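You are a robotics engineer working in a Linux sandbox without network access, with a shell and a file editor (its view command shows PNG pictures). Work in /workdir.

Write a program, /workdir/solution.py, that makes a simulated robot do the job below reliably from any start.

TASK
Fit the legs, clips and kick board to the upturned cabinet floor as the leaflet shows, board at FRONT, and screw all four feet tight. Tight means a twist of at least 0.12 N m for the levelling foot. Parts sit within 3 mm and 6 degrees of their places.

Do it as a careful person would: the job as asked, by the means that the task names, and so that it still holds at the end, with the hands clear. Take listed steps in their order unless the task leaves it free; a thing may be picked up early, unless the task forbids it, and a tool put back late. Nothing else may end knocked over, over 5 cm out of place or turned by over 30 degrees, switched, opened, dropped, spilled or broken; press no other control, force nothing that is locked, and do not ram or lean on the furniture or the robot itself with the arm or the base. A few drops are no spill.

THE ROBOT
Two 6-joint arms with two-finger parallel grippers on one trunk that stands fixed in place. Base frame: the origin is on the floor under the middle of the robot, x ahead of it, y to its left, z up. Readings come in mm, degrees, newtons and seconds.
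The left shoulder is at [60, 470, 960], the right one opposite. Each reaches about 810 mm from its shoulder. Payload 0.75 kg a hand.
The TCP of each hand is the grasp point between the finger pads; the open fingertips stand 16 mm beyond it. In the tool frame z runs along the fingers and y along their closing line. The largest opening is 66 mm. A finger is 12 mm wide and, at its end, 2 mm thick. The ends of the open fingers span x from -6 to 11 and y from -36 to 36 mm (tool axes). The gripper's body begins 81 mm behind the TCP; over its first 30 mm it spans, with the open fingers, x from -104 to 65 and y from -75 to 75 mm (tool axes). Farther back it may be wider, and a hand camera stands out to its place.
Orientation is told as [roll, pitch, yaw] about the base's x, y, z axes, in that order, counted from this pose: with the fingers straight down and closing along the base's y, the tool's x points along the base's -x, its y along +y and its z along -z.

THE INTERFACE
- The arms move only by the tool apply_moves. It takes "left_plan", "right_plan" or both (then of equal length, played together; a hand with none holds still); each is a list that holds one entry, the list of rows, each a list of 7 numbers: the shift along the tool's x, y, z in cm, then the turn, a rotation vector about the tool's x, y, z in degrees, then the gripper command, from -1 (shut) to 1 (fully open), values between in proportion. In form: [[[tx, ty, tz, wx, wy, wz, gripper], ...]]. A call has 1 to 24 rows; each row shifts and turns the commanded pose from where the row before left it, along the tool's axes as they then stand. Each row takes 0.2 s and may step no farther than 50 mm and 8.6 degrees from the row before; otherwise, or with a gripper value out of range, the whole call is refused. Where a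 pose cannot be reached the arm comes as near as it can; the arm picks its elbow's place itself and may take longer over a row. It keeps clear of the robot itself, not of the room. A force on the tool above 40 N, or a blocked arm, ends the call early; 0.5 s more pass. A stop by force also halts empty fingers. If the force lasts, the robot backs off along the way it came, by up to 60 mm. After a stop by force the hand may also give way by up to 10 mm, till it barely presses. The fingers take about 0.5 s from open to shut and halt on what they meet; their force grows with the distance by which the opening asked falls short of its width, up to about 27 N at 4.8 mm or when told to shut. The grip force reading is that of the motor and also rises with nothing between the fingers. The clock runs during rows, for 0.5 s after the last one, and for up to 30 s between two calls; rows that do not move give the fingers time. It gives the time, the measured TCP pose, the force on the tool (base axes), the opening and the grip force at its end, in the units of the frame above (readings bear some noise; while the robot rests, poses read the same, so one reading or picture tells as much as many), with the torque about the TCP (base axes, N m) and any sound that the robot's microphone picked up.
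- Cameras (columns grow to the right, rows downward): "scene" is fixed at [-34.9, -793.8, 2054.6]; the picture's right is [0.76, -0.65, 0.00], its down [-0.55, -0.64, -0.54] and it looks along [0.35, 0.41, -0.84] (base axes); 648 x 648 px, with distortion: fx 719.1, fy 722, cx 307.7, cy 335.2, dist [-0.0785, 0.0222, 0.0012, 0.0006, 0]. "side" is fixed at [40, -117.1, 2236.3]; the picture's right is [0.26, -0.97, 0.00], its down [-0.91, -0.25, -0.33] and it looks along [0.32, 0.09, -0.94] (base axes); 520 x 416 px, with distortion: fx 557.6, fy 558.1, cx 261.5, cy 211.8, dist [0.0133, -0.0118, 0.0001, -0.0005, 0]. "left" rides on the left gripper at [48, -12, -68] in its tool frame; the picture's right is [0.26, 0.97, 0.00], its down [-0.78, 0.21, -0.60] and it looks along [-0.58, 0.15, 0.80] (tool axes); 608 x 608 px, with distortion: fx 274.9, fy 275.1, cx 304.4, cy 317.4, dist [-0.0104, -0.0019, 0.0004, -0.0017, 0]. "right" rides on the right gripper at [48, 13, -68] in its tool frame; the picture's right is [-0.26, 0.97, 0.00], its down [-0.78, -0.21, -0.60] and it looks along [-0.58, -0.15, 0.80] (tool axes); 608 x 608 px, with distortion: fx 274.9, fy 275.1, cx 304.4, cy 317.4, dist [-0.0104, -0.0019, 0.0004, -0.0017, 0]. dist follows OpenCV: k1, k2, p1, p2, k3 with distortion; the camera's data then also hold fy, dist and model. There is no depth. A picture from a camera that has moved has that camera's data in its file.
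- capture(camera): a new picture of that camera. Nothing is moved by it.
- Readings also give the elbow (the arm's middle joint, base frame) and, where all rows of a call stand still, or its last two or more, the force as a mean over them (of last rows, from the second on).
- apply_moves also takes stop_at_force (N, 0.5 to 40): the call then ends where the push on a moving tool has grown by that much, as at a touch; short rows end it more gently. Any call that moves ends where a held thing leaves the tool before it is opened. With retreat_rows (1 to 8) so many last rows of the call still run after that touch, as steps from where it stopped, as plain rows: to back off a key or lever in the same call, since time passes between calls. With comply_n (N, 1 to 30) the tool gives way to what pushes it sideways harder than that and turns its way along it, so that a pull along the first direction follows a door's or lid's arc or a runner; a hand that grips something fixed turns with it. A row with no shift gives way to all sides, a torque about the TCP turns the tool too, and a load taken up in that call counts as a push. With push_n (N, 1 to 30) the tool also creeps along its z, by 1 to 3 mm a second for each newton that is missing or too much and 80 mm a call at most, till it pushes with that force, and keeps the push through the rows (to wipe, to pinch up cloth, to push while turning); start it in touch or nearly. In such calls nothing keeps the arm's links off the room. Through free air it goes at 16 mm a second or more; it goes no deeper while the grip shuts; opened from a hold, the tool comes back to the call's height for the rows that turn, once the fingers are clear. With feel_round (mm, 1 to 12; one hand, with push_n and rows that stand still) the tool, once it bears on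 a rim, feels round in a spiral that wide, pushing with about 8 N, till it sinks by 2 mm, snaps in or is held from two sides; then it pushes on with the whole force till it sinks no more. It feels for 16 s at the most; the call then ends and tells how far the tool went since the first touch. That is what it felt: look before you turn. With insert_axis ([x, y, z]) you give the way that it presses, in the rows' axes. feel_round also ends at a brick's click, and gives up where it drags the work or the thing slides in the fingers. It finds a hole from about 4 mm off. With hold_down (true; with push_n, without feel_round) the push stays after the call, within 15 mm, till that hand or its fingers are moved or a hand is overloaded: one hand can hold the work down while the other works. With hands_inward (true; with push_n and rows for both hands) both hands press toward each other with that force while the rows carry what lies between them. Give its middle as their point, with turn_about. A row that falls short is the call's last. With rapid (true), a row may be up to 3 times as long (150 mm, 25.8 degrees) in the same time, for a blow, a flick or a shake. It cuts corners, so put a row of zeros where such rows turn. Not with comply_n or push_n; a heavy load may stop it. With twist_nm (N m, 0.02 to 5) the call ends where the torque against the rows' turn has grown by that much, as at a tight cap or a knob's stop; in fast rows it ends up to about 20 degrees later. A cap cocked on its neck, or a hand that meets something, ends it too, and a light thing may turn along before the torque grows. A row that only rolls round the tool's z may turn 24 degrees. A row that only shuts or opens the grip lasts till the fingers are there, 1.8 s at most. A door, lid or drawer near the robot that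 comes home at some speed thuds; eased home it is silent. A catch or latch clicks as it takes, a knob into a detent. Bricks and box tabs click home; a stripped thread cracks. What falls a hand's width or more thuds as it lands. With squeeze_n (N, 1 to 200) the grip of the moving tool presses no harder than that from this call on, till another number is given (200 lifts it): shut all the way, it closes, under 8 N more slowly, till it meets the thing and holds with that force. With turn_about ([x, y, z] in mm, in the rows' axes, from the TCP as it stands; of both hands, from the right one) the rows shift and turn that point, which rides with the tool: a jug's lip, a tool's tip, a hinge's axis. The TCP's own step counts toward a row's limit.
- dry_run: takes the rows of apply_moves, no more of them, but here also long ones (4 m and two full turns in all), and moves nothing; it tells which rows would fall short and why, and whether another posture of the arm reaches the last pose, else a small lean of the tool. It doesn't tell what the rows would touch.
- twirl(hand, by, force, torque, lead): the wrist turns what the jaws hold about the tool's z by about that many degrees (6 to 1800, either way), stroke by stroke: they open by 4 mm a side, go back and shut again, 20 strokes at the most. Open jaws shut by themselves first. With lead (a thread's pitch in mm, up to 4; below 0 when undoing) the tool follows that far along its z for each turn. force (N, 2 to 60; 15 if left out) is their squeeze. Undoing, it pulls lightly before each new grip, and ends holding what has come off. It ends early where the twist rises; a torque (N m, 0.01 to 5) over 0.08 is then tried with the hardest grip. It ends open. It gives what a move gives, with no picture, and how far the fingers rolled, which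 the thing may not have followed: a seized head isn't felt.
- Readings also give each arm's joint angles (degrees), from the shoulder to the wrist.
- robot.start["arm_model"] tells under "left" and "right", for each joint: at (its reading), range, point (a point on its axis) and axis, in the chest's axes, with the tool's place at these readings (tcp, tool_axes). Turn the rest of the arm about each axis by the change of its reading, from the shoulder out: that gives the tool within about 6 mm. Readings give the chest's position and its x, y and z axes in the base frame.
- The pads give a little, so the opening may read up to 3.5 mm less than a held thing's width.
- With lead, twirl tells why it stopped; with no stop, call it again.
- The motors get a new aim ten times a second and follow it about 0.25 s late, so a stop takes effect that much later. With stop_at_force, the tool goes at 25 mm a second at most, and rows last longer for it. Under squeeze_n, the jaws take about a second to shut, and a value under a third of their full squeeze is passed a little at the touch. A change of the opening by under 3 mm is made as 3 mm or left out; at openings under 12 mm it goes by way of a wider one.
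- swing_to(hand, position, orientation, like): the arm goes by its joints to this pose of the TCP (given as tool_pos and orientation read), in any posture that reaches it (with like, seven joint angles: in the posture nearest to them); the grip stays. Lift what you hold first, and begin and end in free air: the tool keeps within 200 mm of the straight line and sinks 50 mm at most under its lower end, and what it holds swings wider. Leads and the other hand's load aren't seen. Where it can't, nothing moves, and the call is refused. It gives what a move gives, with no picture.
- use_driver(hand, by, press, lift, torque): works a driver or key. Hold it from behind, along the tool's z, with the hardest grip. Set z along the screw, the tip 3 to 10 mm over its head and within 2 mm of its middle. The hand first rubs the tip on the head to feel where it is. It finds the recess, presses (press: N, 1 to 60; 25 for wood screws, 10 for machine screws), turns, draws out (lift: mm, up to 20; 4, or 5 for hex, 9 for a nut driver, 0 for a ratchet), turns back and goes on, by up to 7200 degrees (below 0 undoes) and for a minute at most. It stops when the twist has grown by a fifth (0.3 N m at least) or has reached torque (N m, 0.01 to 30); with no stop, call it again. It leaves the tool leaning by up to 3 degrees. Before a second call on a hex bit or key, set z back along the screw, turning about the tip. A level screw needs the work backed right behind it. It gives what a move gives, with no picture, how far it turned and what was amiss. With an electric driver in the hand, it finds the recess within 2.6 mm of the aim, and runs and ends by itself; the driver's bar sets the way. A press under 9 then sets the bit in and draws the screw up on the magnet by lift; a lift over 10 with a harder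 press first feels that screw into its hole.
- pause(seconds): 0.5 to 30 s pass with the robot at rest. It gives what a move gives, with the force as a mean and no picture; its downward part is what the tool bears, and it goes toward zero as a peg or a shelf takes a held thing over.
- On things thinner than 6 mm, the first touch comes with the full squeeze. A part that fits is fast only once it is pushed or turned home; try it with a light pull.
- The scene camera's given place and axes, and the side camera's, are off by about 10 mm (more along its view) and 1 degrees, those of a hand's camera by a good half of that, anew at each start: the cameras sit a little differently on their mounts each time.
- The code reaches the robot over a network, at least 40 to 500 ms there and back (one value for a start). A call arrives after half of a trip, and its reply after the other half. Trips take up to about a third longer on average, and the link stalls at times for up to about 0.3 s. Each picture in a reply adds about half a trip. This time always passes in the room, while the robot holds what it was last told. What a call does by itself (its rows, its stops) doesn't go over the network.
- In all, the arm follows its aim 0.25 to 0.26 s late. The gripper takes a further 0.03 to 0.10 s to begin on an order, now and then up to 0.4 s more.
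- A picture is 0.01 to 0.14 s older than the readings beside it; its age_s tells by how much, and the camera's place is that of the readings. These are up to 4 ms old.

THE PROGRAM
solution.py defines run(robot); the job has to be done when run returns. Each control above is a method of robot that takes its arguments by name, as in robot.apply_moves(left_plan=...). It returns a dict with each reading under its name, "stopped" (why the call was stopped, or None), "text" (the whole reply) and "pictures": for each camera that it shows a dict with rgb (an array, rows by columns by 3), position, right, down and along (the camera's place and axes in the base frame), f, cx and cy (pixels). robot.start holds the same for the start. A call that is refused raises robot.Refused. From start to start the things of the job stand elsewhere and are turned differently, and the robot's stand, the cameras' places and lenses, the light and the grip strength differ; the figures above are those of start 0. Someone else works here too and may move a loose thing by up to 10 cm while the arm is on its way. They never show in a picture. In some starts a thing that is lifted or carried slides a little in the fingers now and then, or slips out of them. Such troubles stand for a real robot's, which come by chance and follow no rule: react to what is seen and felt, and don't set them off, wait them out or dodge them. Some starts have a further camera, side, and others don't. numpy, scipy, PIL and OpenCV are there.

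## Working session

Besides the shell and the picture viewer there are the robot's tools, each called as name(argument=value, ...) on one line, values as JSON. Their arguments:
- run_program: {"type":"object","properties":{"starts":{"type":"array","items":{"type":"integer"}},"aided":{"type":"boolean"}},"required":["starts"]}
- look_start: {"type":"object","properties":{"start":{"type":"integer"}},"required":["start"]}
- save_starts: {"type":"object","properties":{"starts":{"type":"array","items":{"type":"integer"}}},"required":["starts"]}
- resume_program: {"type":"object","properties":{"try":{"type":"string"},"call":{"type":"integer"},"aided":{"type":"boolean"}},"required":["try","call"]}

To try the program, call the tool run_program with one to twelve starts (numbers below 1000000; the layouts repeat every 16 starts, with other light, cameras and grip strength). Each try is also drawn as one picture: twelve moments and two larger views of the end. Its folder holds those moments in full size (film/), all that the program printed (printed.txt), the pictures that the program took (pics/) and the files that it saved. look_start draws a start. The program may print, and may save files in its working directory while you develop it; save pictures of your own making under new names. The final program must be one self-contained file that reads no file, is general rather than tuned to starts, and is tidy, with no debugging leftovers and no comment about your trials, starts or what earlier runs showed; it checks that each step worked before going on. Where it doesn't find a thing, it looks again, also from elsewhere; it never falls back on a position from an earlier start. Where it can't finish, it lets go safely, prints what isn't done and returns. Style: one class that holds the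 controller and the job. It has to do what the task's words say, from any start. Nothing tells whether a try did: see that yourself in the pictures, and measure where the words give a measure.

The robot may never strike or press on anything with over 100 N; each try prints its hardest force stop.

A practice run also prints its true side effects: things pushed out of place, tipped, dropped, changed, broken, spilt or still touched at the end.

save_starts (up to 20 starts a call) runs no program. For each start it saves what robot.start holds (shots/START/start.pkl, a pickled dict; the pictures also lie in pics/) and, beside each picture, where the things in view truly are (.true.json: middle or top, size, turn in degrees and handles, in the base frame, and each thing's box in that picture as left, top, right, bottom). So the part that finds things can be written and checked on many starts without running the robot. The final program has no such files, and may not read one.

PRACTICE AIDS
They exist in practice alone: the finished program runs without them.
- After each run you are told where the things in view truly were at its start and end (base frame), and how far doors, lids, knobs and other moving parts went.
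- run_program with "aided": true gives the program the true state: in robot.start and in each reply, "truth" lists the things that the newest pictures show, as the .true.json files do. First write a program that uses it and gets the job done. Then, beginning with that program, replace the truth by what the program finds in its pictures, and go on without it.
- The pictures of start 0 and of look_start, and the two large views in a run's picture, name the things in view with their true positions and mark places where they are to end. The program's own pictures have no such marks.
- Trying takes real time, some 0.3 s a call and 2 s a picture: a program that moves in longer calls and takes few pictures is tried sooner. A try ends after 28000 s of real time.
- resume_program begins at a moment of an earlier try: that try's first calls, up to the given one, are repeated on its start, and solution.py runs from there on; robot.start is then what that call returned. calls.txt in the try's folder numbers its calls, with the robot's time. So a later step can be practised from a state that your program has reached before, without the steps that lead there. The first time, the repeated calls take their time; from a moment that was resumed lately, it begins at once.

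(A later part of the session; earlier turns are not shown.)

```bash
cd /workdir && cat src/80_handling*
```

```text
    # ------------------------------------------------------------ finding the parts

    def park(self, arm):
        if not arm.parked:
            self.travel(arm, hand_pose((260, 450 * arm.outward, 1040), 0, 0))
            arm.parked = True

    def use(self, arm):
        for other in self.arms:
            if other is not arm:
                self.park(other)

    def view_from(self, arm, position, heading, tilt):
        self.use(arm)
        self.travel(arm, hand_pose(np.multiply(position, (1, arm.outward, 1)), heading * arm.outward, tilt),
                    FULL_OPENING)
        return self.capture(arm)

    def lacking(self):
        return [kind for kind, count in COUNTS.items()
                if sum(thing.fitted or not thing.doubt for thing in self.all_of(kind)) < count]

    def survey(self):
        """Finds where each hand's camera truly sits, and what is on the table."""
        for arm in self.arms:
            self.take_over(arm)
        for arm in self.arms:
            self.set_fingers(arm, FULL_OPENING)
            first = self.capture(arm)
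            views = [self.view_from(arm, *place) for place in SURVEY]
            arm.mount, share = calibrate_mount(views + [first], arm.told_mount)
            log('mount', arm.side, untwist(inv(arm.told_mount) @ arm.mount), share)
            for view in views:
                self.study(arm, view, self.lacking() or ['clip'])
            self.moved_to(arm, self.read_pose(arm.side))

    def search(self, needed):
        """Looks for lacking parts around where one was last missed, and everywhere for a needed one."""
        def remoteness(arm, place):
            return np.linalg.norm(np.multiply(place[0][:2], (1, arm.outward)) + (30, 0) - self.lost_at) + 60 * arm.parked

        places = sorted(((arm, place) for arm in self.arms for place in SEARCH), key=lambda pair: remoteness(*pair))
        fresh, self.sought_at = self.lost_at is not self.sought_at, self.lost_at
        for k, (arm, place) in enumerate(places):
            if not set(self.lacking()) & set(COUNTS if fresh and k < 4 else needed):
                return
            log('search', self.lacking())
            self.study(arm, self.view_from(arm, *place), self.lacking())

    # ------------------------------------------------------------ handling the parts

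    def approach(self, arm, thing, grip):
        """Looks at the thing from above its grip; False if it isn't as the plan took it to be."""
        part, planned = PARTS[thing.kind], self.pose_of(thing)
        self.use(arm)
        self.travel(arm, raised(planned @ grip, part.hover), part.opening)
        self.look(arm, ('leg', 'foot', 'clip'))
        if not (self.knows(thing) and self.seen(thing) and max(thing.share, thing.trust) > 0.56):
            self.forget(thing)
            self.disproved.append(planned)
            raise Setback(f'a {thing.kind} is not where it was')
        change, tool = untwist(inv(planned) @ self.pose_of(thing)), self.pose_of(thing) @ grip
        room = self.room(arm, tool[None], part.opening, self.obstacles(thing)).min()
        log('   approach', change, room)
        return np.linalg.norm(change[:3]) < 12 and np.linalg.norm(change[3:]) < 8 and room > 1.5

    def grasp(self, arm, thing, grip):
        """Takes hold of the thing from above its grip."""
        part, seen = PARTS[thing.kind], self.pose_of(thing)
        self.settle(arm, raised(seen @ grip, part.hover), 2.5, 8, 2)
        self.sink(arm, raised(seen @ grip, 5))
        self.look(arm)
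        if self.missed(thing) or not self.knows(thing):
            raise Setback(f'a {thing.kind} is not between the fingers')
        if thing.kind == 'leg':
            grip = upright((0, 0, 0), yaw_of(inv(self.pose_of(thing)) @ seen)) @ grip
        self.settle(arm, self.pose_of(thing) @ grip, 1.0, 1.5)
        self.set_fingers(arm, 0, squeeze_n=200)
        log('   width', self.width(arm), self.reading[arm.side + '_grasp_force'])
        if not part.widths[0] < self.width(arm) < part.widths[1]:
            self.forget(thing)
            raise Setback(f'the fingers did not close on a {thing.kind}')
        self.reparent(thing, arm)
        self.loosen(thing, (0.4, 2, 0.4, 1, 1, 1), self.pose_of(arm))
        ends = [(0, y, grip[2, 3]) for y in ((-40, 40) if thing.kind == 'board' else [0])]
        self.constrain(thing, lambda T: apply(T, ends)[:, 1], [0.4] * len(ends))
        arm.held, thing.fitted = thing, False

    def lift(self, arm):
        self.rise(arm, 12)
        self.look(arm)

    def tool_at(self, arm, place, height):
        """The tool's pose at which the thing in the hand is this high over a place on the panel."""
        return raised(self.pose_of(self.panel) @ place, height) @ inv(arm.held.local)

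    def carry(self, arm, place, height):
        self.check_reach(arm, self.tool_at(arm, place, 0))
        self.travel(arm, self.tool_at(arm, place, height))
        self.look(arm)

    def release(self, arm, height=30):
        thing = arm.held
        self.relax(arm)
        self.reparent(thing, self.panel)
        arm.held = None
        self.set_fingers(arm, PARTS[thing.kind].opening)
        self.loosen(thing, (0.7, 0.7, 1, 2, 2, 1.5))
        self.loosen(self.panel, (0.5, 0.5, 0, 0, 0, 0.2))
        self.rise(arm, height)

    def land(self, arm, place, push, slack):
        """Pushes the thing in the hand home and lets go; it may stop short if it sank in the fingers."""
        for force in (push, 2 * push + 3):
            left = self.press(arm, self.tool_at(arm, place, 0), force)
            if left < 2.5:
                break
        if left > slack:
            raise Setback(f'a {arm.held.kind} does not come down')
        self.loosen(arm.held, (0, 0, max(left, 0), 0, 0, 0))
        self.release(arm)

    def set_down(self, arm, spot):
        """Stands the thing in the hand at a spot that is given on the panel."""
        thing = arm.held
        self.carry(arm, spot, 20)
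        self.settle(arm, self.tool_at(arm, spot, 8), 2, 4)
        self.land(arm, spot, 1, 16)
        self.lay(thing, spot)
        if apply(spot, HULLS[thing.kind])[:, 2].min() < PANEL_TOP / 2:
            self.reparent(thing, None)
        self.look(arm)

    def put_aside(self, arm):
        """Stands the thing in the hand at a good spot nearby; if the grip doesn't allow that, lays it down."""
        def remoteness(spot):
            return np.linalg.norm(spot[:3, 3] - here) / 60 + 15 * (not stands(spot))

        here, panel, best = self.pose_of(arm.held)[:3, 3], self.pose_of(self.panel), Record(cost=np.inf)
        seats = [(step.kind, panel @ step.place) for step in self.steps]
        for spot in sorted(self.spots(arm.held), key=remoteness):
            if remoteness(spot) < best.cost and self.is_free(arm.held, spot, seats):
                place, cost = self.best_like(arm, inv(panel) @ spot)
                if cost + remoteness(spot) < best.cost:
                    best = Record(cost=cost + remoteness(spot), place=place)
        if best.cost == np.inf:
            raise Setback(f'there is no room for a {arm.held.kind}')
        self.set_down(arm, best.place)

    def offset(self, step, thing):
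        """The step's place, turned as the thing is where that doesn't show, and the thing's twist from it."""
        T, period = inv(self.pose_of(self.panel)) @ self.pose_of(thing), PARTS[step.kind].period
        place = step.place @ upright((0, 0, 0), period * round(yaw_of(T) / period) * (period < 360))
        return place, untwist(inv(place) @ T)

    def threaded(self, step, thing):
        """Whether the thing is past all that it may catch on, if not quite in the step's place."""
        return np.abs(self.offset(step, thing)[1][:3]).max() < 7 and stands(self.pose_of(thing))

    def choose(self, step):
        """The loose part that is easiest to bring to the step's place, with its first carry."""
        def rank(thing):
            T = self.pose_of(thing)
            here, there = self.family_costs(thing, T), self.family_costs(thing, goal)
            effort = min((here + there).min(), here.min() + min(there.min(), 100) + 2 * DETOUR)
            return gaps(thing.kind, T, goal[None, :3, 3])[0] > 30, stands(T), effort

        goal = self.pose_of(self.panel) @ step.place
        known = sorted(self.all_of(step.kind), key=lambda thing: (not thing.fitted, thing.doubt, -thing.trust))
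        loose = [thing for thing in known[:COUNTS[step.kind]] if not (thing.fitted or thing.doubt)]
        for thing in sorted(loose, key=rank):
            plan = self.plan_route(thing, goal)
            if plan.cost < np.inf:
                return thing, plan
        raise Setback(f'no {step.kind} can be brought to its place')

    def fetch(self, step):
        """Gets a part into a hand that can put it in; gives that arm and the pose to bring it to."""
        for _ in range(8):
            thing, plan = self.choose(step)
            log('plan', step.name, self.pose_of(thing)[:3, 3], plan.arm.side, plan.cost, 'tilt', np.degrees(np.arccos(-plan.grip[2, 2])), 'z', plan.grip[2, 3], None if plan.spot is None else untwist(inv(self.pose_of(self.panel)) @ plan.spot))
            place = step.place if plan.spot is None else inv(self.pose_of(self.panel)) @ plan.spot
            if self.approach(plan.arm, thing, plan.grip):
                self.grasp(plan.arm, thing, plan.grip)
                if plan.spot is None and self.threaded(step, thing):
                    return plan.arm, self.offset(step, thing)[0]
                self.lift(plan.arm)
                place, cost = self.best_like(plan.arm, place)
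                log('   like', cost)
                if cost == np.inf:
                    self.put_aside(plan.arm)
                elif plan.spot is None:
                    return plan.arm, place
                else:
                    self.set_down(plan.arm, place)
        raise Setback(f'no {step.kind} came to hand')

    def lower(self, arm, place, top, ahead):
        """Lowers the thing in the hand past a height at which it may catch, that far toward FRONT
        from its place; gives the place, turned as it went in."""
        part = PARTS[arm.held.kind]
        for x, y, turn in (retry for retry in RETRIES if part.wiggle or not retry[2]):
            aim = pose((1.7 * x - ahead, 1.7 * y, 0)) @ place @ upright((0, 0, 0), part.wiggle * turn)
            self.shift(arm, self.tool_at(arm, aim, top + 7), 10)
            self.look(arm)
            self.settle(arm, self.tool_at(arm, aim, top + 5), 0.6 + ahead / 4, 2.5, 0.5 if arm.held.kind == 'board' else 1)
            if any(self.press(arm, self.tool_at(arm, aim, top - 8), push) < 4 for push in (1, 6)):
                return place @ upright((0, 0, 0), part.wiggle * turn)
            self.relax(arm)
            self.loosen(self.panel, (0.5, 0.5, 0, 0, 0, 0.2))
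            self.loosen(arm.held, (0.3, 0.1, 0.3, 0.3, 1, 0.3), self.pose_of(arm))
            self.loosen(arm.held, (0, 0, 1.5, 0, 0, 0))
        raise Setback(f'a {arm.held.kind} does not go in')

    def in_place(self, step, thing):
        """Whether the thing was last seen in the step's place; if so, it counts as fitted there."""
        if not self.knows(thing) or thing.doubt:
            return False
        if thing.parent is not self.panel:
            self.reparent(thing, self.panel)
        (place, error), (*sideways, upward, angle) = self.offset(step, thing), PARTS[step.kind].limits
        log('   offset', step.name, error, thing.share, thing.points)
        turned = np.linalg.norm(error[3:5] if step.kind in ('leg', 'foot') else error[3:])
        aside = np.linalg.norm(error[:2] / np.add(sideways, 0.15 * step.failures))
        thing.fitted = aside < 1 and error[2] < upward and turned < angle
        if thing.fitted:
            self.constrain(thing, lambda T: untwist(inv(place) @ T), SEATED[step.kind])
        return thing.fitted

    def inspect(self, steps):
        """Takes a fresh look at the parts of these steps around each clip among them, and opens
        again the steps whose parts are out of place."""
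        for step in steps:
            step.thing.fitted = False
            self.loosen(step.thing, DISTURBED[step.kind])
        for clip in [step for step in steps if step.kind == 'clip']:
            things = [step.thing for step in steps if step is clip or step.kind != 'clip']
            plan = self.plan_view(apply(self.pose_of(self.panel) @ clip.place, (-EYE, 0, 14)), things)
            log('inspect', plan.arm.side, plan.cost)
            self.use(plan.arm)
            self.travel(plan.arm, plan.tool, FULL_OPENING)
            self.look(plan.arm)
        for step in steps:
            if not self.in_place(step, step.thing):
                step.thing, step.done = None, False

    def eyes_off(self):
        """By how much the eyes of both clips lie off their places."""
        return np.mean([apply(step.thing.local, (-EYE, 0, 0)) - apply(step.place, (-EYE, 0, 0))
                        for step in self.steps if step.kind == 'clip'], 0) * (1, 1, 0)

    def put_in(self, step):
        arm, place = self.fetch(step)
        thing, part = arm.held, PARTS[step.kind]
        checkpoint(self, 'held ' + step.name)
        if not self.threaded(step, thing):
            aim = pose(self.eyes_off()) @ place if step.kind == 'board' else place
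            self.carry(arm, aim, part.catches[0][0] + 20)
            for catch in part.catches:
                aim = self.lower(arm, aim, *catch)
            place = place if step.kind == 'board' else aim
        if self.miss(arm, self.tool_at(arm, place, 0))[1] > 14:
            self.sink(arm, self.tool_at(arm, place, 8))
        self.land(arm, place, part.push, part.slack)
        step.thing = thing
        if step.kind == 'board':
            self.inspect([other for other in self.steps if other.kind in ('clip', 'board')])
        else:
            self.loosen(thing, (0, 0, 4 if step.kind == 'foot' else 1, 0, 0, 0))
            self.look(arm)
            step.thing = thing if self.in_place(step, thing) else None
        if step.thing is None:
            raise Setback(f'the {step.name} does not sit right')

    def screw(self, step):
        """Turns a foot down in strokes until it is seen to be down and has stopped the hand twice."""
        foot, plan = step.thing, self.plan_strokes(step.thing)
        if plan.cost == np.inf:
            raise Setback(f'no hand can turn the {step.name}')
        arm, axis = plan.arm, step.place[:2, 3]
        log('strokes', arm.side, plan.cost, plan.first, plan.span, 'tilt', np.degrees(np.arccos(-plan.grip[2, 2])))

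        def tool(turned, lead=0.0):
            middle = apply(self.pose_of(self.panel), (*axis, foot.local[2, 3] - lead * turned / 360))
            return upright(middle, plan.first - turned) @ plan.grip

        def stroke(start, end, pace, lead=0.0):
            return [self.joints_for(arm, tool(angle, lead))
                    for angle in np.linspace(start, end, int(abs(end - start) / pace) + 2)[1:]]

        self.use(arm)
        self.travel(arm, raised(tool(0), 30), FULL_OPENING)
        self.look(arm)
        self.settle(arm, raised(tool(0), 30), 2.5, 8, 2)
        self.sink(arm, raised(tool(0), 3))
        self.look(arm)
        turned, idle, stops = 0, 0, 0
        while turned < 2200 and foot.doubt < 2:
            last = stops or foot.local[2, 3] < FOOT_END + 0.8 + PITCH * plan.span / 360
            self.settle(arm, tool(0), 1.5, 1.8, 3)
            self.set_fingers(arm, 0, 5, squeeze_n=TIGHTENING if last else RUNNING)
            log('   width', self.width(arm), self.reading[arm.side + '_grasp_force'])
            if abs(self.width(arm) - 50) > 5:
                break
            path = stroke(0, min(plan.span, 44) if stops else plan.span, 4 if last else 7, PITCH)
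            stopped = 'torque grew' in self.follow(arm, path, push=1.5 if last else 2.5, twist_nm=TIGHT)
            angle = -wrapped(yaw_of(self.pose_of(arm) @ inv(tool(0))))
            log('   stroke', angle, np.array(self.miss(arm, tool(angle))), self.width(arm), self.reading[arm.side + '_force'], self.reading[arm.side + '_ft_torque'])
            foot.local = raised(foot.local, -np.clip(foot.local[2, 3] - FOOT_END, 0, PITCH * angle / 360))
            self.follow(arm, stroke(angle, 0, 8)[:-1] + self.dip(arm, tool(0), tool(0)), FULL_OPENING)
            self.trim(arm, tool(0))
            self.loosen(foot, (0.1, 0.1, 0.6, 0.7, 0.7, 0), self.pose_of(self.panel) @ pose((*axis, SOCKET_TOP)))
            self.constrain(foot, lambda T: (*(T[:2, 3] - axis), *T[2, :2]), (2, 2, 0.04, 0.04))
            self.loosen(self.panel, (0.4, 0.4, 0, 0, 0, 0.3))
            self.look(arm)
            down = foot.local[2, 3] < FOOT_END + 1.2
            turned, idle, stops = turned + max(angle, 50), (idle + angle) * down, (stops + stopped) * down
            log('   foot', turned, foot.local[:3, 3], lean_of(foot.local), foot.share, stops, idle)
            if down and (stops > 1 or idle > 540) and np.linalg.norm(foot.local[:2, 3] - axis) < 4:
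                self.rise(arm, 30)
                return
        raise Setback(f'the {step.name} does not come tight')

    # ------------------------------------------------------------ the job

    def free(self, arm):
        """Empties a hand after a setback and lifts it clear; a part that is nearly in its place stays there."""
        if arm.held and any(self.threaded(step, arm.held) for step in self.steps if step.kind == arm.held.kind):
            self.release(arm)
        elif arm.held:
            self.put_aside(arm)
        elif not arm.parked:
            self.set_fingers(arm, max(arm.opening, min(self.width(arm) + 20, FULL_OPENING)))
            self.rise(arm, max(0, TABLE_Z + 150 - self.pose_of(arm)[2, 3]))

    def let_down(self, arm):
        """Lowers what is still in the hand until it bears on something, and lets go."""
        if arm.held:
            lowest = apply(self.pose_of(arm.held), HULLS[arm.held.kind])[:, 2].min()
            with suppress(Setback):
                self.sink(arm, raised(self.pose_of(arm), TABLE_Z - lowest))
            self.release(arm)

    def clear_board(self):
        """Takes the board out of its place, where it would be in the way of the parts below it."""
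        step = next(step for step in self.steps if step.kind == 'board')
        for board in self.all_of('board'):
            if np.linalg.norm(self.offset(step, board)[1][:2]) < 20:
                step.thing, step.done, board.fitted = None, False, False
                plan = self.plan_route(board, self.pose_of(board))
                if plan.cost == np.inf or not self.approach(plan.arm, board, plan.grip):
                    raise Setback('the board cannot be taken out')
                self.grasp(plan.arm, board, plan.grip)
                self.lift(plan.arm)
                self.put_aside(plan.arm)
                self.inspect([other for other in self.steps if other.kind == 'clip' and other.thing])

    def do(self, step):
        for arm in self.arms if step.failures else ():
            self.free(arm)
        self.search(('panel', step.kind) if step.failures else ['panel'])
        if not self.all_of('panel'):
            raise Setback('the panel is not found')
        if step.kind == 'clip':
            self.clear_board()
        if step.thing is None:
            self.put_in(step)
            checkpoint(self, step.name)
        if step.kind == 'foot':
            self.screw(step)
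            checkpoint(self, 'tight ' + step.name)
        step.done = True
        if all(other.done for other in self.steps):
            self.inspect([other for other in self.steps if other.kind in DISTURBED])

    def assemble(self):
        if not self.things:
            self.survey()
            self.search(COUNTS)
            checkpoint(self, 'surveyed')
        while not all(step.done for step in self.steps):
            step = next(step for step in self.steps if not step.done)
            try:
                self.do(step)
            except Setback as setback:
                step.failures += 1
                log('SETBACK', setback)
                if step.failures > 5:
                    raise

    def work(self):
        """Does the job; however that ends, the hands are left empty and clear."""
        try:
            self.assemble()
        except (Setback, self.robot.Refused) as reason:
            print(f'Gave up: {reason}.')
            for arm in self.arms:
                for action in (self.free, self.let_down):
                    with suppress(Setback, self.robot.Refused):
                        action(arm)
        for arm in self.arms:
            with suppress(Setback, self.robot.Refused):
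                self.park(arm)
        undone = [step.name for step in self.steps if not step.done]
        print(f'Not done: {", ".join(undone)}.' if undone else 'All parts are in place and all feet are tight.')


def run(robot):
    Fitter(robot).work()
```

```bash
cd /workdir && cat src/50_motion* src/20_shapes* && cat dev/tab.py
```

```text
    # ------------------------------------------------------------ moving

    def note(self, arm, reply):
        self.reading = reply
        self.moved_to(arm, self.read_pose(arm.side))

    def width(self, arm):
        return self.reading[arm.side + '_width']

    def slack(self, arm, q, sense=0, push=0):
        """By how much the joints' aims must lead them: against sag, friction and a push down."""
        lever = levers(arm.shoulder, q, 120)
        lead = SAG * lever + (FRICTION + FRICTION_BY_LOAD * np.abs(lever)) * sense
        weight = PARTS[arm.held.kind].weight if arm.held else 0
        return lead + (push - weight) * levers(arm.shoulder, q) / STIFFNESS

    def command_for(self, arm, aim):
        T = forward(arm.shoulder, aim)
        return pose(T[:3, 3] + arm.trim[:3], twist(arm.trim)[:3, :3] @ T[:3, :3])

    def take_over(self, arm, push=0):
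        """Makes the commanded pose known by commanding the pose that the arm has."""
        T = self.command_for(arm, arm.q + self.slack(arm, arm.q, push=push))
        angles = Rotation.from_matrix(T[:3, :3] @ FINGERS_DOWN).as_euler('xyz', degrees=True)
        arm.command = T
        try:
            self.note(arm, self.robot.swing_to(hand=arm.side, position=T[:3, 3].tolist(),
                                               orientation=angles.tolist()))
        except self.robot.Refused:
            arm.command = self.read_pose(arm.side)

    def send(self, arm, steps, halts=0, **options):
        """Commands pairs of joint aims (None: as before) and finger opening; tells why, if the robot
        broke off. A stretched arm goes slowly, and goes on if its own friction reads as a force."""
        rows, owners, arm.parked = [], [], False
        for owner, (aim, opening) in enumerate(steps):
            start, goal = arm.command, arm.command if aim is None else self.command_for(arm, aim)
            step, pace = untwist(inv(start) @ goal), 49 if aim is None else np.interp(aim[2], (38, 62), (12, 49))
            count = int(max(np.linalg.norm(step[:3]) / pace, np.linalg.norm(step[3:]) / 8.5)) + 1
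            for k in range(1, count + 1):
                T = between(start, goal, k / count)
                row = untwist(inv(arm.command) @ T) / (10, 10, 10, 1, 1, 1)
                rows.append(row.tolist() + [float(2 * opening / FULL_OPENING - 1)])
                owners.append(owner)
                arm.command, arm.opening = T, opening
        for k in range(0, len(rows), 24):
            self.note(arm, self.robot.apply_moves(**{arm.side + '_plan': [rows[k:k + 24]]}, **options))
            stopped = self.reading['stopped'] or ''
            why = stopped or next((key for key in self.reading if 'out of reach' in key), '')
            if why:
                self.take_over(arm, 4 if 'torque grew' in stopped else 0)
            self.check_grip(arm)
            row = re.search(r'row (\d+)', stopped)
            if row and halts < 8 and ('left the tool' in stopped or 'force' in stopped and arm.q[2] < 58):
                return self.send(arm, steps[owners[max(k + int(row[1]) - 2, 0)]:], halts + 1, **options)
            if stopped and 'torque grew' not in stopped:
                raise Setback(stopped.split(';')[0])
            if why:
                return why
        return ''

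    def check_grip(self, arm):
        thing = arm.held
        if thing and self.width(arm) < PARTS[thing.kind].widths[0]:
            arm.held, thing.doubt = None, 1
            self.forget(thing)
            raise Setback(f'a {thing.kind} slipped out of the fingers')

    def aims(self, arm, path, push=0):
        """Aims that lead the joints along a path, and the way that each joint went last."""
        aims, start, sense = [], arm.q, np.zeros(6)
        for q in path:
            going = np.abs(q - start) > 0.04
            sense, start = np.where(going, np.sign(q - start), sense), np.where(going, q, start)
            aims.append(q + self.slack(arm, q, sense, push))
        return aims, sense

    def follow(self, arm, path, opening=None, push=0, **options):
        """Moves along joint positions and rests at the last; the fingers open first."""
        opening = arm.opening if opening is None else opening
        aims = [arm.q + self.slack(arm, arm.q)] * 3 * (opening > arm.opening) + self.aims(arm, path, push)[0]
        aims += [None, path[-1] + self.slack(arm, path[-1])]
        return self.send(arm, [(aim, opening) for aim in aims], **options)

    def line(self, arm, start, goal, step=30):
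        """Joint positions along a straight move of the tool."""
        move = untwist(inv(start) @ goal)
        count = int(max(np.linalg.norm(move[:3]) / step, np.linalg.norm(move[3:]) / 6)) + 1
        return [self.joints_for(arm, between(start, goal, k / count)) for k in range(1, count + 1)]

    def arc(self, arm, start, goal):
        """Joint positions along a move in which all joints turn evenly."""
        poses = [forward(arm.shoulder, q) for q in np.linspace(start, goal, 9)]
        steps = np.array([untwist(inv(A) @ B) for A, B in zip(poses, poses[1:])])
        longest = 8 * np.linalg.norm(steps.reshape(-1, 2, 3), axis=2).max(0)
        count = int(max(*longest / (40, 7), np.abs(goal - start).max() / 12)) + 1
        return list(np.linspace(start, goal, count + 1)[1:])

    def relax(self, arm):
        """Takes the push off whatever the hand touches."""
        self.send(arm, [(arm.q + self.slack(arm, arm.q), arm.opening), (None, arm.opening)])

    def set_fingers(self, arm, opening, rows=3, **options):
        self.send(arm, [(None, opening)] * rows, **options)

    def check_reach(self, arm, T):
        if np.linalg.norm(self.true_tool(arm, self.joints_for(arm, T))[:3, 3] - T[:3, 3]) > 3:
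            raise Setback('the hand cannot reach the place')

    def shift(self, arm, T, step=30, **options):
        return self.follow(arm, self.line(arm, self.pose_of(arm), T, step), **options)

    def miss(self, arm, T):
        """How far the tool is from a pose: sideways, upward and in angle."""
        now = self.pose_of(arm)
        return (np.linalg.norm(now[:2, 3] - T[:2, 3]), now[2, 3] - T[2, 3],
                np.linalg.norm(untwist(inv(now) @ T)[3:]))

    def dip(self, arm, start, T):
        """Joint positions that come down to a pose in the same way each time."""
        outward = unit((T[:3, 3] - arm.shoulder) * (1, 1, 0))
        above = pose(2.5 * np.cross((0, 0, 1), outward) + (0, 0, 7)) @ T
        there = self.line(arm, start, above, 10)
        return there + there[-1:] + self.line(arm, above, T, 4)

    def trim(self, arm, T):
        """Shifts the arm's commands by half of what the tool still lacks to a pose."""
        now = self.pose_of(arm)
        lack = np.r_[T[:3, 3] - now[:3, 3], untwist(T @ inv(now))[3:]]
        limit = np.array([6, 6, 6, 1.5, 1.5, 1.5])
        arm.trim = np.clip(arm.trim + 0.5 * np.clip(lack, -limit / 2, limit / 2), -limit, limit)

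    def settle(self, arm, T, sideways=0.8, upward=2.0, angle=1.0):
        """Brings the soft joints truly to a pose: the same dip misses it alike each time."""
        self.check_reach(arm, T)
        for k, ease in enumerate((1, 1, 1, 1, 1.5, 2, 2.5, 3, 3.5)):
            if k > 1:
                self.trim(arm, T)
            if k:
                self.follow(arm, self.dip(arm, self.pose_of(arm), T))
            log('   settle', np.array(self.miss(arm, T)), arm.trim)
            if (np.abs(self.miss(arm, T)) < np.multiply((sideways, upward, angle), ease)).all():
                return
        raise Setback('the hand is held up')

    def sink(self, arm, T):
        """Goes down to a pose in stages, so that anything in the way is met gently."""
        height = self.miss(arm, T)[1]
        for left in np.linspace(height, 0, int(abs(height) / 24) + 2)[1:]:
            self.shift(arm, raised(T, left), 10)
            if self.miss(arm, T)[1] > left + 6:
                self.shift(arm, raised(T, left), 10)
            if self.miss(arm, T)[1] > left + 6:
                raise Setback('something is in the way of the hand')

    def rise(self, arm, height):
        self.shift(arm, raised(self.pose_of(arm), height), 10)

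    def press(self, arm, T, force):
        """Sinks to a pose and pushes there with about this force; gives the height that is left."""
        path = self.line(arm, self.pose_of(arm), T, 4)
        aims, sense = self.aims(arm, path)
        pushes = np.linspace(0, force, int(force / 3) + 2)[1:].tolist() + [force] * 2
        aims += [path[-1] + self.slack(arm, path[-1], sense, push) for push in pushes]
        self.send(arm, [(aim, arm.opening) for aim in aims])
        log('   pressed', np.array(self.miss(arm, T)), self.reading[arm.side + '_force'])
        return self.miss(arm, T)[1]
# ---------------------------------------------------------------- shapes of the parts

# Each material has a colour for its sides and one for its top, which catches more light.
COLOURS = dict(black=((35, 35, 37), (45, 45, 47)), rim=((35, 35, 37), (85, 85, 87)),
               panel=((90, 70, 42), (175, 140, 95)), table=((130, 155, 130), (130, 155, 130)),
               oak=((130, 88, 48), (130, 88, 48)), grey=((60, 62, 62), (125, 125, 130)),
               red=((90, 30, 25), (185, 70, 65)), steel=((70, 68, 62), (210, 210, 215)),
               blue=((50, 90, 170), (50, 90, 170)), other=((140, 140, 130), (140, 140, 130)),
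               hollow=((20, 20, 20), (20, 20, 20)), vague=((1, 1, 1), (1, 1, 1)))
MATERIALS = list(COLOURS)
VAGUE = MATERIALS.index('vague')
GLARE = dict(black=(0, 0, 0.42), rim=(0, 0, 0.42), red=(0, 0, 0.42), oak=(0.3, 0.2, 0.12))
FACES = np.log(np.reshape(list(COLOURS.values()), (-1, 3)))


def contrast(a, b):
    """Weights of red, green and blue that answer to a step from face a to face b."""
    step = FACES[b] - FACES[a]
    light, hue = step.mean(), step - step.mean()
    weights = np.zeros(3)
    if abs(light) > 0.55:
        weights += np.sign(light) / 5
    if np.linalg.norm(hue) > 0.12 and a // 2 != b // 2:
        weights += unit(hue) * (1.0 if weights.any() else 1.5)
    return weights


CONTRAST = np.array([[contrast(a, b) for b in range(len(FACES))] for a in range(len(FACES))])


def box(material, x0, x1, y0, y1, z0, z1):
    return Record(form='box', material=MATERIALS.index(material), lit=z1,
                  low=np.array([x0, y0, z0], float), high=np.array([x1, y1, z1], float))


def cylinder(material, x, y, radius, z0, z1, bore=0.0, shaded=False):
    return Record(form='cylinder', material=MATERIALS.index(material), lit=z1 + shaded,
                  centre=np.array([x, y], float), radius=radius, z0=z0, z1=z1, bore=bore)


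def decal(material, corners, z):
    return Record(form='decal', material=MATERIALS.index(material),
                  corners=np.array(corners, float), z=z, lit=z)


# The panel's x points away from FRONT and its y to the left; z counts from the table.
TABLE_Z = 750.0
PANEL_TOP, SOCKET_FLOOR, SOCKET_TOP, CLIP_SEAT = 18.0, 22.0, 38.0, 42.0
SOCKETS = {('front', 'left'): (-58.0, 105.0), ('front', 'right'): (-58.0, -105.0),
           ('rear', 'left'): (88.0, 105.0), ('rear', 'right'): (88.0, -105.0)}
FOOT_HEIGHT, BOARD_HEIGHT, REST_HEIGHT = 36.0, 92.0, 8.0
FOOT_START, FOOT_END, PITCH = 92.0, 82.5, 3.0
EYE, PIN = 36.0, 17.75

SHAPES = {
    'table': [box('table', -2000, 2000, -2000, 2000, -40, 0)],
    'panel': [box('panel', -130, 130, -145, 145, 0, PANEL_TOP),
              decal('blue', [(-100, 0), (-78.3, -19.7), (-78.3, 19.7)], PANEL_TOP + 0.1)]
    + [solid for x, y in SOCKETS.values() for solid in (
        cylinder('black', x, y, 30.8, PANEL_TOP, 21.6),
        box('rim', x - 18, x + 18, y - 18, y + 18, 21.6, SOCKET_TOP),
        decal('vague', np.add((x, y), [(-14, -14), (14, -14), (14, 14), (-14, 14)]), SOCKET_TOP + 0.1))],
    'leg': [box('black', -11.8, 11.8, -11.8, 11.8, 0.6, 16), cylinder('black', 0, 0, 21.9, 16, 20),
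            cylinder('black', 0, 0, 15.85, 20, 59.7), cylinder('black', 0, 0, 12.75, 59.7, 85.6)],
    'clip': [cylinder('red', 0, 0, 20.2, 0, 14, 16.8), cylinder('red', -EYE, 0, 7.6, 0, 14, 3.8),
             box('red', -29.5, -18, -6, 6, 0, 14)],
    'foot': [cylinder('grey', 0, 0, 18.7, 0, 28), cylinder('grey', 0, 0, 25.85, 28, 34.5, shaded=True),
             cylinder('grey', 0, 0, 24.1, 34.5, FOOT_HEIGHT), cylinder('hollow', 0, 0, 13.7, -0.05, 0)],
    'board': [box('oak', -7.75, 7.75, -145, 145, 0, BOARD_HEIGHT)]
    + [solid for y in (-105, 105) for solid in (
        box('steel', 7.75, 9.25, y - 11.3, y + 11.3, 45.6, 64.2),
        box('steel', 7.75, 21.45, y - 8, y + 8, 38.7, 46.4),
        cylinder('steel', PIN, y, 2.7, 28.3, 38.7))],
    'rest': [box('panel', -32, 32, -75, 75, 0, REST_HEIGHT)]
    + [box('panel', x - 4.15, x + 4.15, y - 13, y + 13, REST_HEIGHT, 25.4)
       for x in (-13.55, 13.55) for y in (-58, 58)],
    'leaflet': [box('other', 0, 100, -165, 270, 0, 300)],
}
LEAFLET = pose((147, 0, 0), rot_y(20))


def hit(solid, origin, rays):
    """How far along each ray it meets the solid."""
    with np.errstate(divide='ignore', invalid='ignore'):
        if solid.form == 'decal':
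            t = (solid.z - origin[2]) / rays[:, 2]
            p = origin[:2] + t[:, None] * rays[:, :2]
            inside = t > 0
            for a, b in zip(solid.corners, np.roll(solid.corners, -1, 0)):
                inside &= (b[0] - a[0]) * (p[:, 1] - a[1]) > (b[1] - a[1]) * (p[:, 0] - a[0])
            return np.where(inside, t, np.inf)
        if solid.form == 'box':
            a, b = (solid.low - origin) / rays, (solid.high - origin) / rays
            enter, leave = np.minimum(a, b).max(1), np.maximum(a, b).min(1)
        else:
            offset = origin[:2] - solid.centre
            square, middle = (rays[:, :2] ** 2).sum(1), -rays[:, :2] @ offset

            def crossings(radius):
                half = np.sqrt(middle ** 2 - square * (offset @ offset - radius ** 2))
                return (middle - half) / square, (middle + half) / square

            a, b = (solid.z0 - origin[2]) / rays[:, 2], (solid.z1 - origin[2]) / rays[:, 2]
            near, far = crossings(solid.radius)
            enter, leave = np.maximum(near, np.minimum(a, b)), np.minimum(far, np.maximum(a, b))
            if solid.bore:
                near, far = crossings(solid.bore)
                enter = np.where((near < enter) & (enter < far), far, enter)
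        return np.where((enter < leave) & (enter > 0), enter, np.inf)


def edges(solid, eye):
    """Points along the solid's edges and outline, about evenly as the eye sees them, with their directions."""
    lines, points, directions = [], [], []
    if solid.form == 'box':
        for k in range(3):
            for first in (solid.low, solid.high):
                for second in (solid.low, solid.high):
                    a = solid.low.copy()
                    a[(k + 1) % 3], a[(k + 2) % 3] = first[(k + 1) % 3], second[(k + 2) % 3]
                    lines.append((a, a + np.eye(3)[k] * (solid.high - solid.low)))
< truncated lines 289-306 >
... 1, 24 + length / 7)), (b - a) / length
        nearest = (eye - a) @ way
        aside = np.linalg.norm(a + nearest * way - eye) + 40
        angles = np.linspace(*np.arctan2((-nearest, length - nearest), aside), 2 * n + 1)[1::2]
        points.append(a + way * (nearest + aside * np.tan(angles))[:, None])
        directions.append(np.tile(way, (n, 1)))
    return np.vstack(points), np.vstack(directions)


def distance(solid, points):
    """Signed distance of points from a box or a cylinder."""
    if solid.form == 'box':
        out = np.maximum(solid.low - points, points - solid.high)
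    else:
        out = np.c_[np.linalg.norm(points[:, :2] - solid.centre, axis=1) - solid.radius,
                    np.maximum(solid.z0 - points[:, 2], points[:, 2] - solid.z1)]
    return np.linalg.norm(np.maximum(out, 0), axis=1) + np.minimum(out.max(1), 0)


HULLS = {kind: np.vstack([edges(s, np.array([999.0, 0, 0]))[0][::5] for s in shape])
         for kind, shape in SHAPES.items()}
BOUNDS = {kind: box('other', *np.c_[hull.min(0), hull.max(0)].ravel()) for kind, hull in HULLS.items()}


def gaps(kind, T, points, far=40.0):
    """How far points are from a thing at pose T; farther ones count as that far."""
    local, out = apply(inv(T), points), np.full(len(points), far)
    near = ((local > BOUNDS[kind].low - far) & (local < BOUNDS[kind].high + far)).all(1)
    if near.any():
        out[near] = np.min([distance(s, local[near]) for s in SHAPES[kind] if s.form != 'decal'], 0)
    return np.minimum(out, far)


# A finger seen from its tip: the corners there, and how its far inner edge and its near outer
# edge run back toward the palm (for the finger at +y, less half the opening).
TIP_FAR, TIP_NEAR = np.array([-0.5, 0, 16]), np.array([9.2, 2.1, 16])
EDGE_FAR, EDGE_NEAR = np.array([-0.359, 0.098, -1]), np.array([0.203, 0.426, -1])
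FULL_OPENING = 66.0


def finger_edges(opening):
    """Points on the outline of both fingers, their directions and the way into the finger."""
    runs = ((TIP_FAR, EDGE_FAR, 45, 30, (3, 1, -2)), (TIP_NEAR, EDGE_NEAR, 28, 30, (-3, 0, -1)),
            (TIP_FAR, np.array([1.0, 0, 0]), 8.2, 8, (0, 0.3, -3)))
    rows = [np.array([start + (0, opening / 2, 0) + t * way, unit(way), inward]) * (1, side, 1)
            for side in (1, -1) for start, way, length, n, inward in runs
            for t in np.linspace(1.5, length, n)]
    return np.transpose(rows, (1, 0, 2))


def window_edges(outward):
    """Points that far outside the three-cornered window in the pad of each open finger."""
    return np.array([(3 + t * slope + outward * np.sign(slope), side * (34.8 + EDGE_FAR[1] * t), -2.5 - t)
                     for side in (1, -1) for slope, depths in ((-0.352, (6, 9, 12, 16, 20)), (0.207, (6, 9, 12)))
                     for t in depths])


def block(xs, ys, zs):
    return np.array(np.meshgrid(xs, ys, zs), float).reshape(3, -1).T


# The rest of the hand: the fingers' rail, a housing on one side, the camera on the other, the wrist.
BODY = np.vstack([block((-31, 0, 33), np.linspace(-76, 76, 11), (-73, -98)),
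                  block((-104, -80, -56), (-25, 0, 25), (-95, -135)),
                  block((42, 56, 70), (-26, -9, 9, 26), (-62, -78, -95)),
                  block((-36, 0, 36), (-36, -12, 12, 36), (-115, -140, -165, -190, -215, -240))])


def hand_points(opening):
    """Points on the hand's surface, but for the very tips of the fingers, in the tool's frame."""
    z = np.array([10, 3, -6, -16, -26, -36, -46, -56, -68])
    far, near, thick = (np.interp(-z, (-16, 46, 56, 68), values) for values in (
        (-1, -27, -26, -23), (10, 31, 29, 23), (3, 31, 31, 31)))
    return np.vstack([BODY] + [np.c_[x, side * (opening / 2 + y), z] for side in (1, -1)
                               for x in (far, (far + near) / 2, near) for y in (0 * z, thick / 2, thick)])


def hold(height, pad, tilts, cost=0.0, least=0):
    """Ways to bring a point of the pads to a part's axis, and the least tilt of the hand at which its
    camera sees the end of the part that is to go in."""
    return [Record(pose=hand_pose((0, 0, height), 0, tilt) @ pose((-pad[0], 0, -pad[1])), cost=cost,
                   blind=tilt < least) for tilt in tilts]


def grips(turns, holds):
    """Tool poses on a part, by their turn about its axis and their hold."""
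    return Record(poses=np.array([[upright((0, 0, 0), turn) @ way.pose for way in holds] for turn in turns]),
                  cost=np.array([way.cost for way in holds]), blind=np.array([way.blind for way in holds]))


def resting(tilt, radius, height, middle):
    """The pose of a round part that lies tilted on a rim, with its middle over the origin."""
    axes = rot_y(tilt)
    return pose((-axes[0, 2] * middle, 0, -axes[2] @ (radius, 0, height)), axes)


ALL_ROUND = range(0, 360, 10)
LEG_HOLDS = hold(47, (3, 0), range(20, 66, 5), least=35) + hold(76, (4, 6), range(20, 66, 5), 4, 45)
FOOT_HOLDS = hold(31, (3.5, 5), range(0, 66, 5)) + hold(32, (4.5, 11), range(0, 66, 5), 1.5)

# Of each part: its weight (N), the least and greatest width that the grip reads, the opening with
# which the fingers go round it, the tilt of the hand that suits it, how high above its grip the hand
# looks at it, the turn after which it looks the same, the turns in which it may be set aside, the
# heights above its seat at which it may catch on the way in (each with a lead toward FRONT), the turn
# by which it is wiggled there, the push that seats it, how far above the seat it may be let go, how
# far it may seem to sit off (along x, y and z, in angle), and its grips.
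PARTS = {
    'leg': Record(weight=0.4, widths=(18, 34), opening=50, tilt=40, hover=70, period=90, yaws=(0, 30, 60),
                  catches=[(16, 0)], wiggle=7, push=5, slack=9, limits=(3, 3, 3, 6),
                  grips=grips(ALL_ROUND, LEG_HOLDS)),
    'clip': Record(weight=0.1, widths=(35, 43), opening=58, tilt=15, hover=40, period=360, yaws=range(-60, 61, 30),
                   catches=[(66, 0), (40, 0)], wiggle=0, push=3, slack=12, limits=(2.8, 2.8, 2.5, 4.5),
                   grips=grips(np.r_[-50:51:10, 130:231:10], hold(10, (4.5, 10), range(0, 46, 5)))),
    'board': Record(weight=2.0, widths=(12, 19), opening=44, tilt=10, hover=50, period=360, yaws=range(-105, 16, 15),
                    catches=[(38, 4), (10, 0)], wiggle=0.6, push=4, slack=6, limits=(3, 1.9, 2.5, 4),
                    grips=grips((90, 270), hold(78, (3, 0), range(-10, 41, 5), least=-10))),
    'foot': Record(weight=0.4, widths=(33, 54), opening=66, tilt=20, hover=40, period=10, yaws=(0,),
                   catches=[(16, 0)], wiggle=0, push=1, slack=10, limits=(4, 4, 6, 9),
                   grips=grips(ALL_ROUND, FOOT_HOLDS)),
}

# The poses in which a part that fell may lie (on its side first), and its grips then.
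FALLEN = {
    'leg': Record(poses=[resting(98.5, 21.9, 20, 43)], grips=grips(ALL_ROUND, LEG_HOLDS + hold(
        45, (4, 8), np.outer((1, -1), (45, 50, 55, 60, 80, 100, 120)).ravel(), least=35))),
    'foot': Record(poses=[resting(75.7, 25.85, 28, 18), resting(180, 0, FOOT_HEIGHT, 18)], grips=grips(
        ALL_ROUND, FOOT_HOLDS + hold(31, (3.5, 5), (-55, -50, -45, -40, -35, 75, -75))
        + hold(9, (4.5, 9), np.outer((1, -1), (110, 120, 125, 130, 135, 180)).ravel()))),
}


def seat(kind, socket):
    """A part's pose on the panel when it has been put in its place."""
    if kind == 'board':
        return pose((SOCKETS['front', 'left'][0] - EYE - PIN, 0, PANEL_TOP))
    return pose((*SOCKETS[socket], dict(leg=SOCKET_FLOOR, clip=CLIP_SEAT, foot=FOOT_START)[kind]))


CORNERS = [('rear', 'left'), ('rear', 'right'), ('front', 'left'), ('front', 'right')]
ORDER = ([('leg', corner) for corner in CORNERS] + [('clip', corner) for corner in CORNERS[:1:-1]]
         + [('board', ('front',))] + [('foot', corner) for corner in CORNERS])


exec(open('/workdir/dev/off.py').read())
out = []
for run in sys.argv[1:]:
    cps = sorted(glob.glob(run + '/cp_*'))
    row = []
    for name in ('surveyed', 'front_right_leg'):
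        p = [c for c in cps if c.endswith(name + '.pkl') and 'held' not in c]
        if not p: continue
        f = Fitter.__new__(Fitter); f.__dict__.update(pickle.load(open(p[0], 'rb'))[1])
        im = np.dstack([f.bare * 120] * 3).astype(np.uint8); poly = f.table()
        px = lambda P: np.round(np.c_[(P[:, 1] + 700) / 3, (P[:, 0] - 200) / 3]).astype(np.int32)
        cv2.polylines(im, [px(poly[:, 0])], True, (0, 255, 0))
        for t in f.things: 
            cv2.polylines(im, [px(cv2.convexHull(apply(f.pose_of(t), HULLS[t.kind])[:, :2].astype(np.float32))[:, 0])], True, (0, 128, 255))
        front = [min([x for x in range(200, 500, 2) if cv2.pointPolygonTest(poly, (x, y), False) > 0] or [0]) for y in (-300, -150, 0, 150, 300)]
        print(run[-2:], name, front, f.pose_of(f.panel)[:2, 3])
        cv2.putText(im, run[-2:] + name[:4], (3, 15), 0, 0.5, (255, 255, 255)); row.append(im)
    out.append(np.hstack(row + row[:2 - len(row)]))
cv2.imwrite('v/a.png', np.vstack([np.hstack(out[i:i + 2]) for i in range(0, len(out), 2)]))
```

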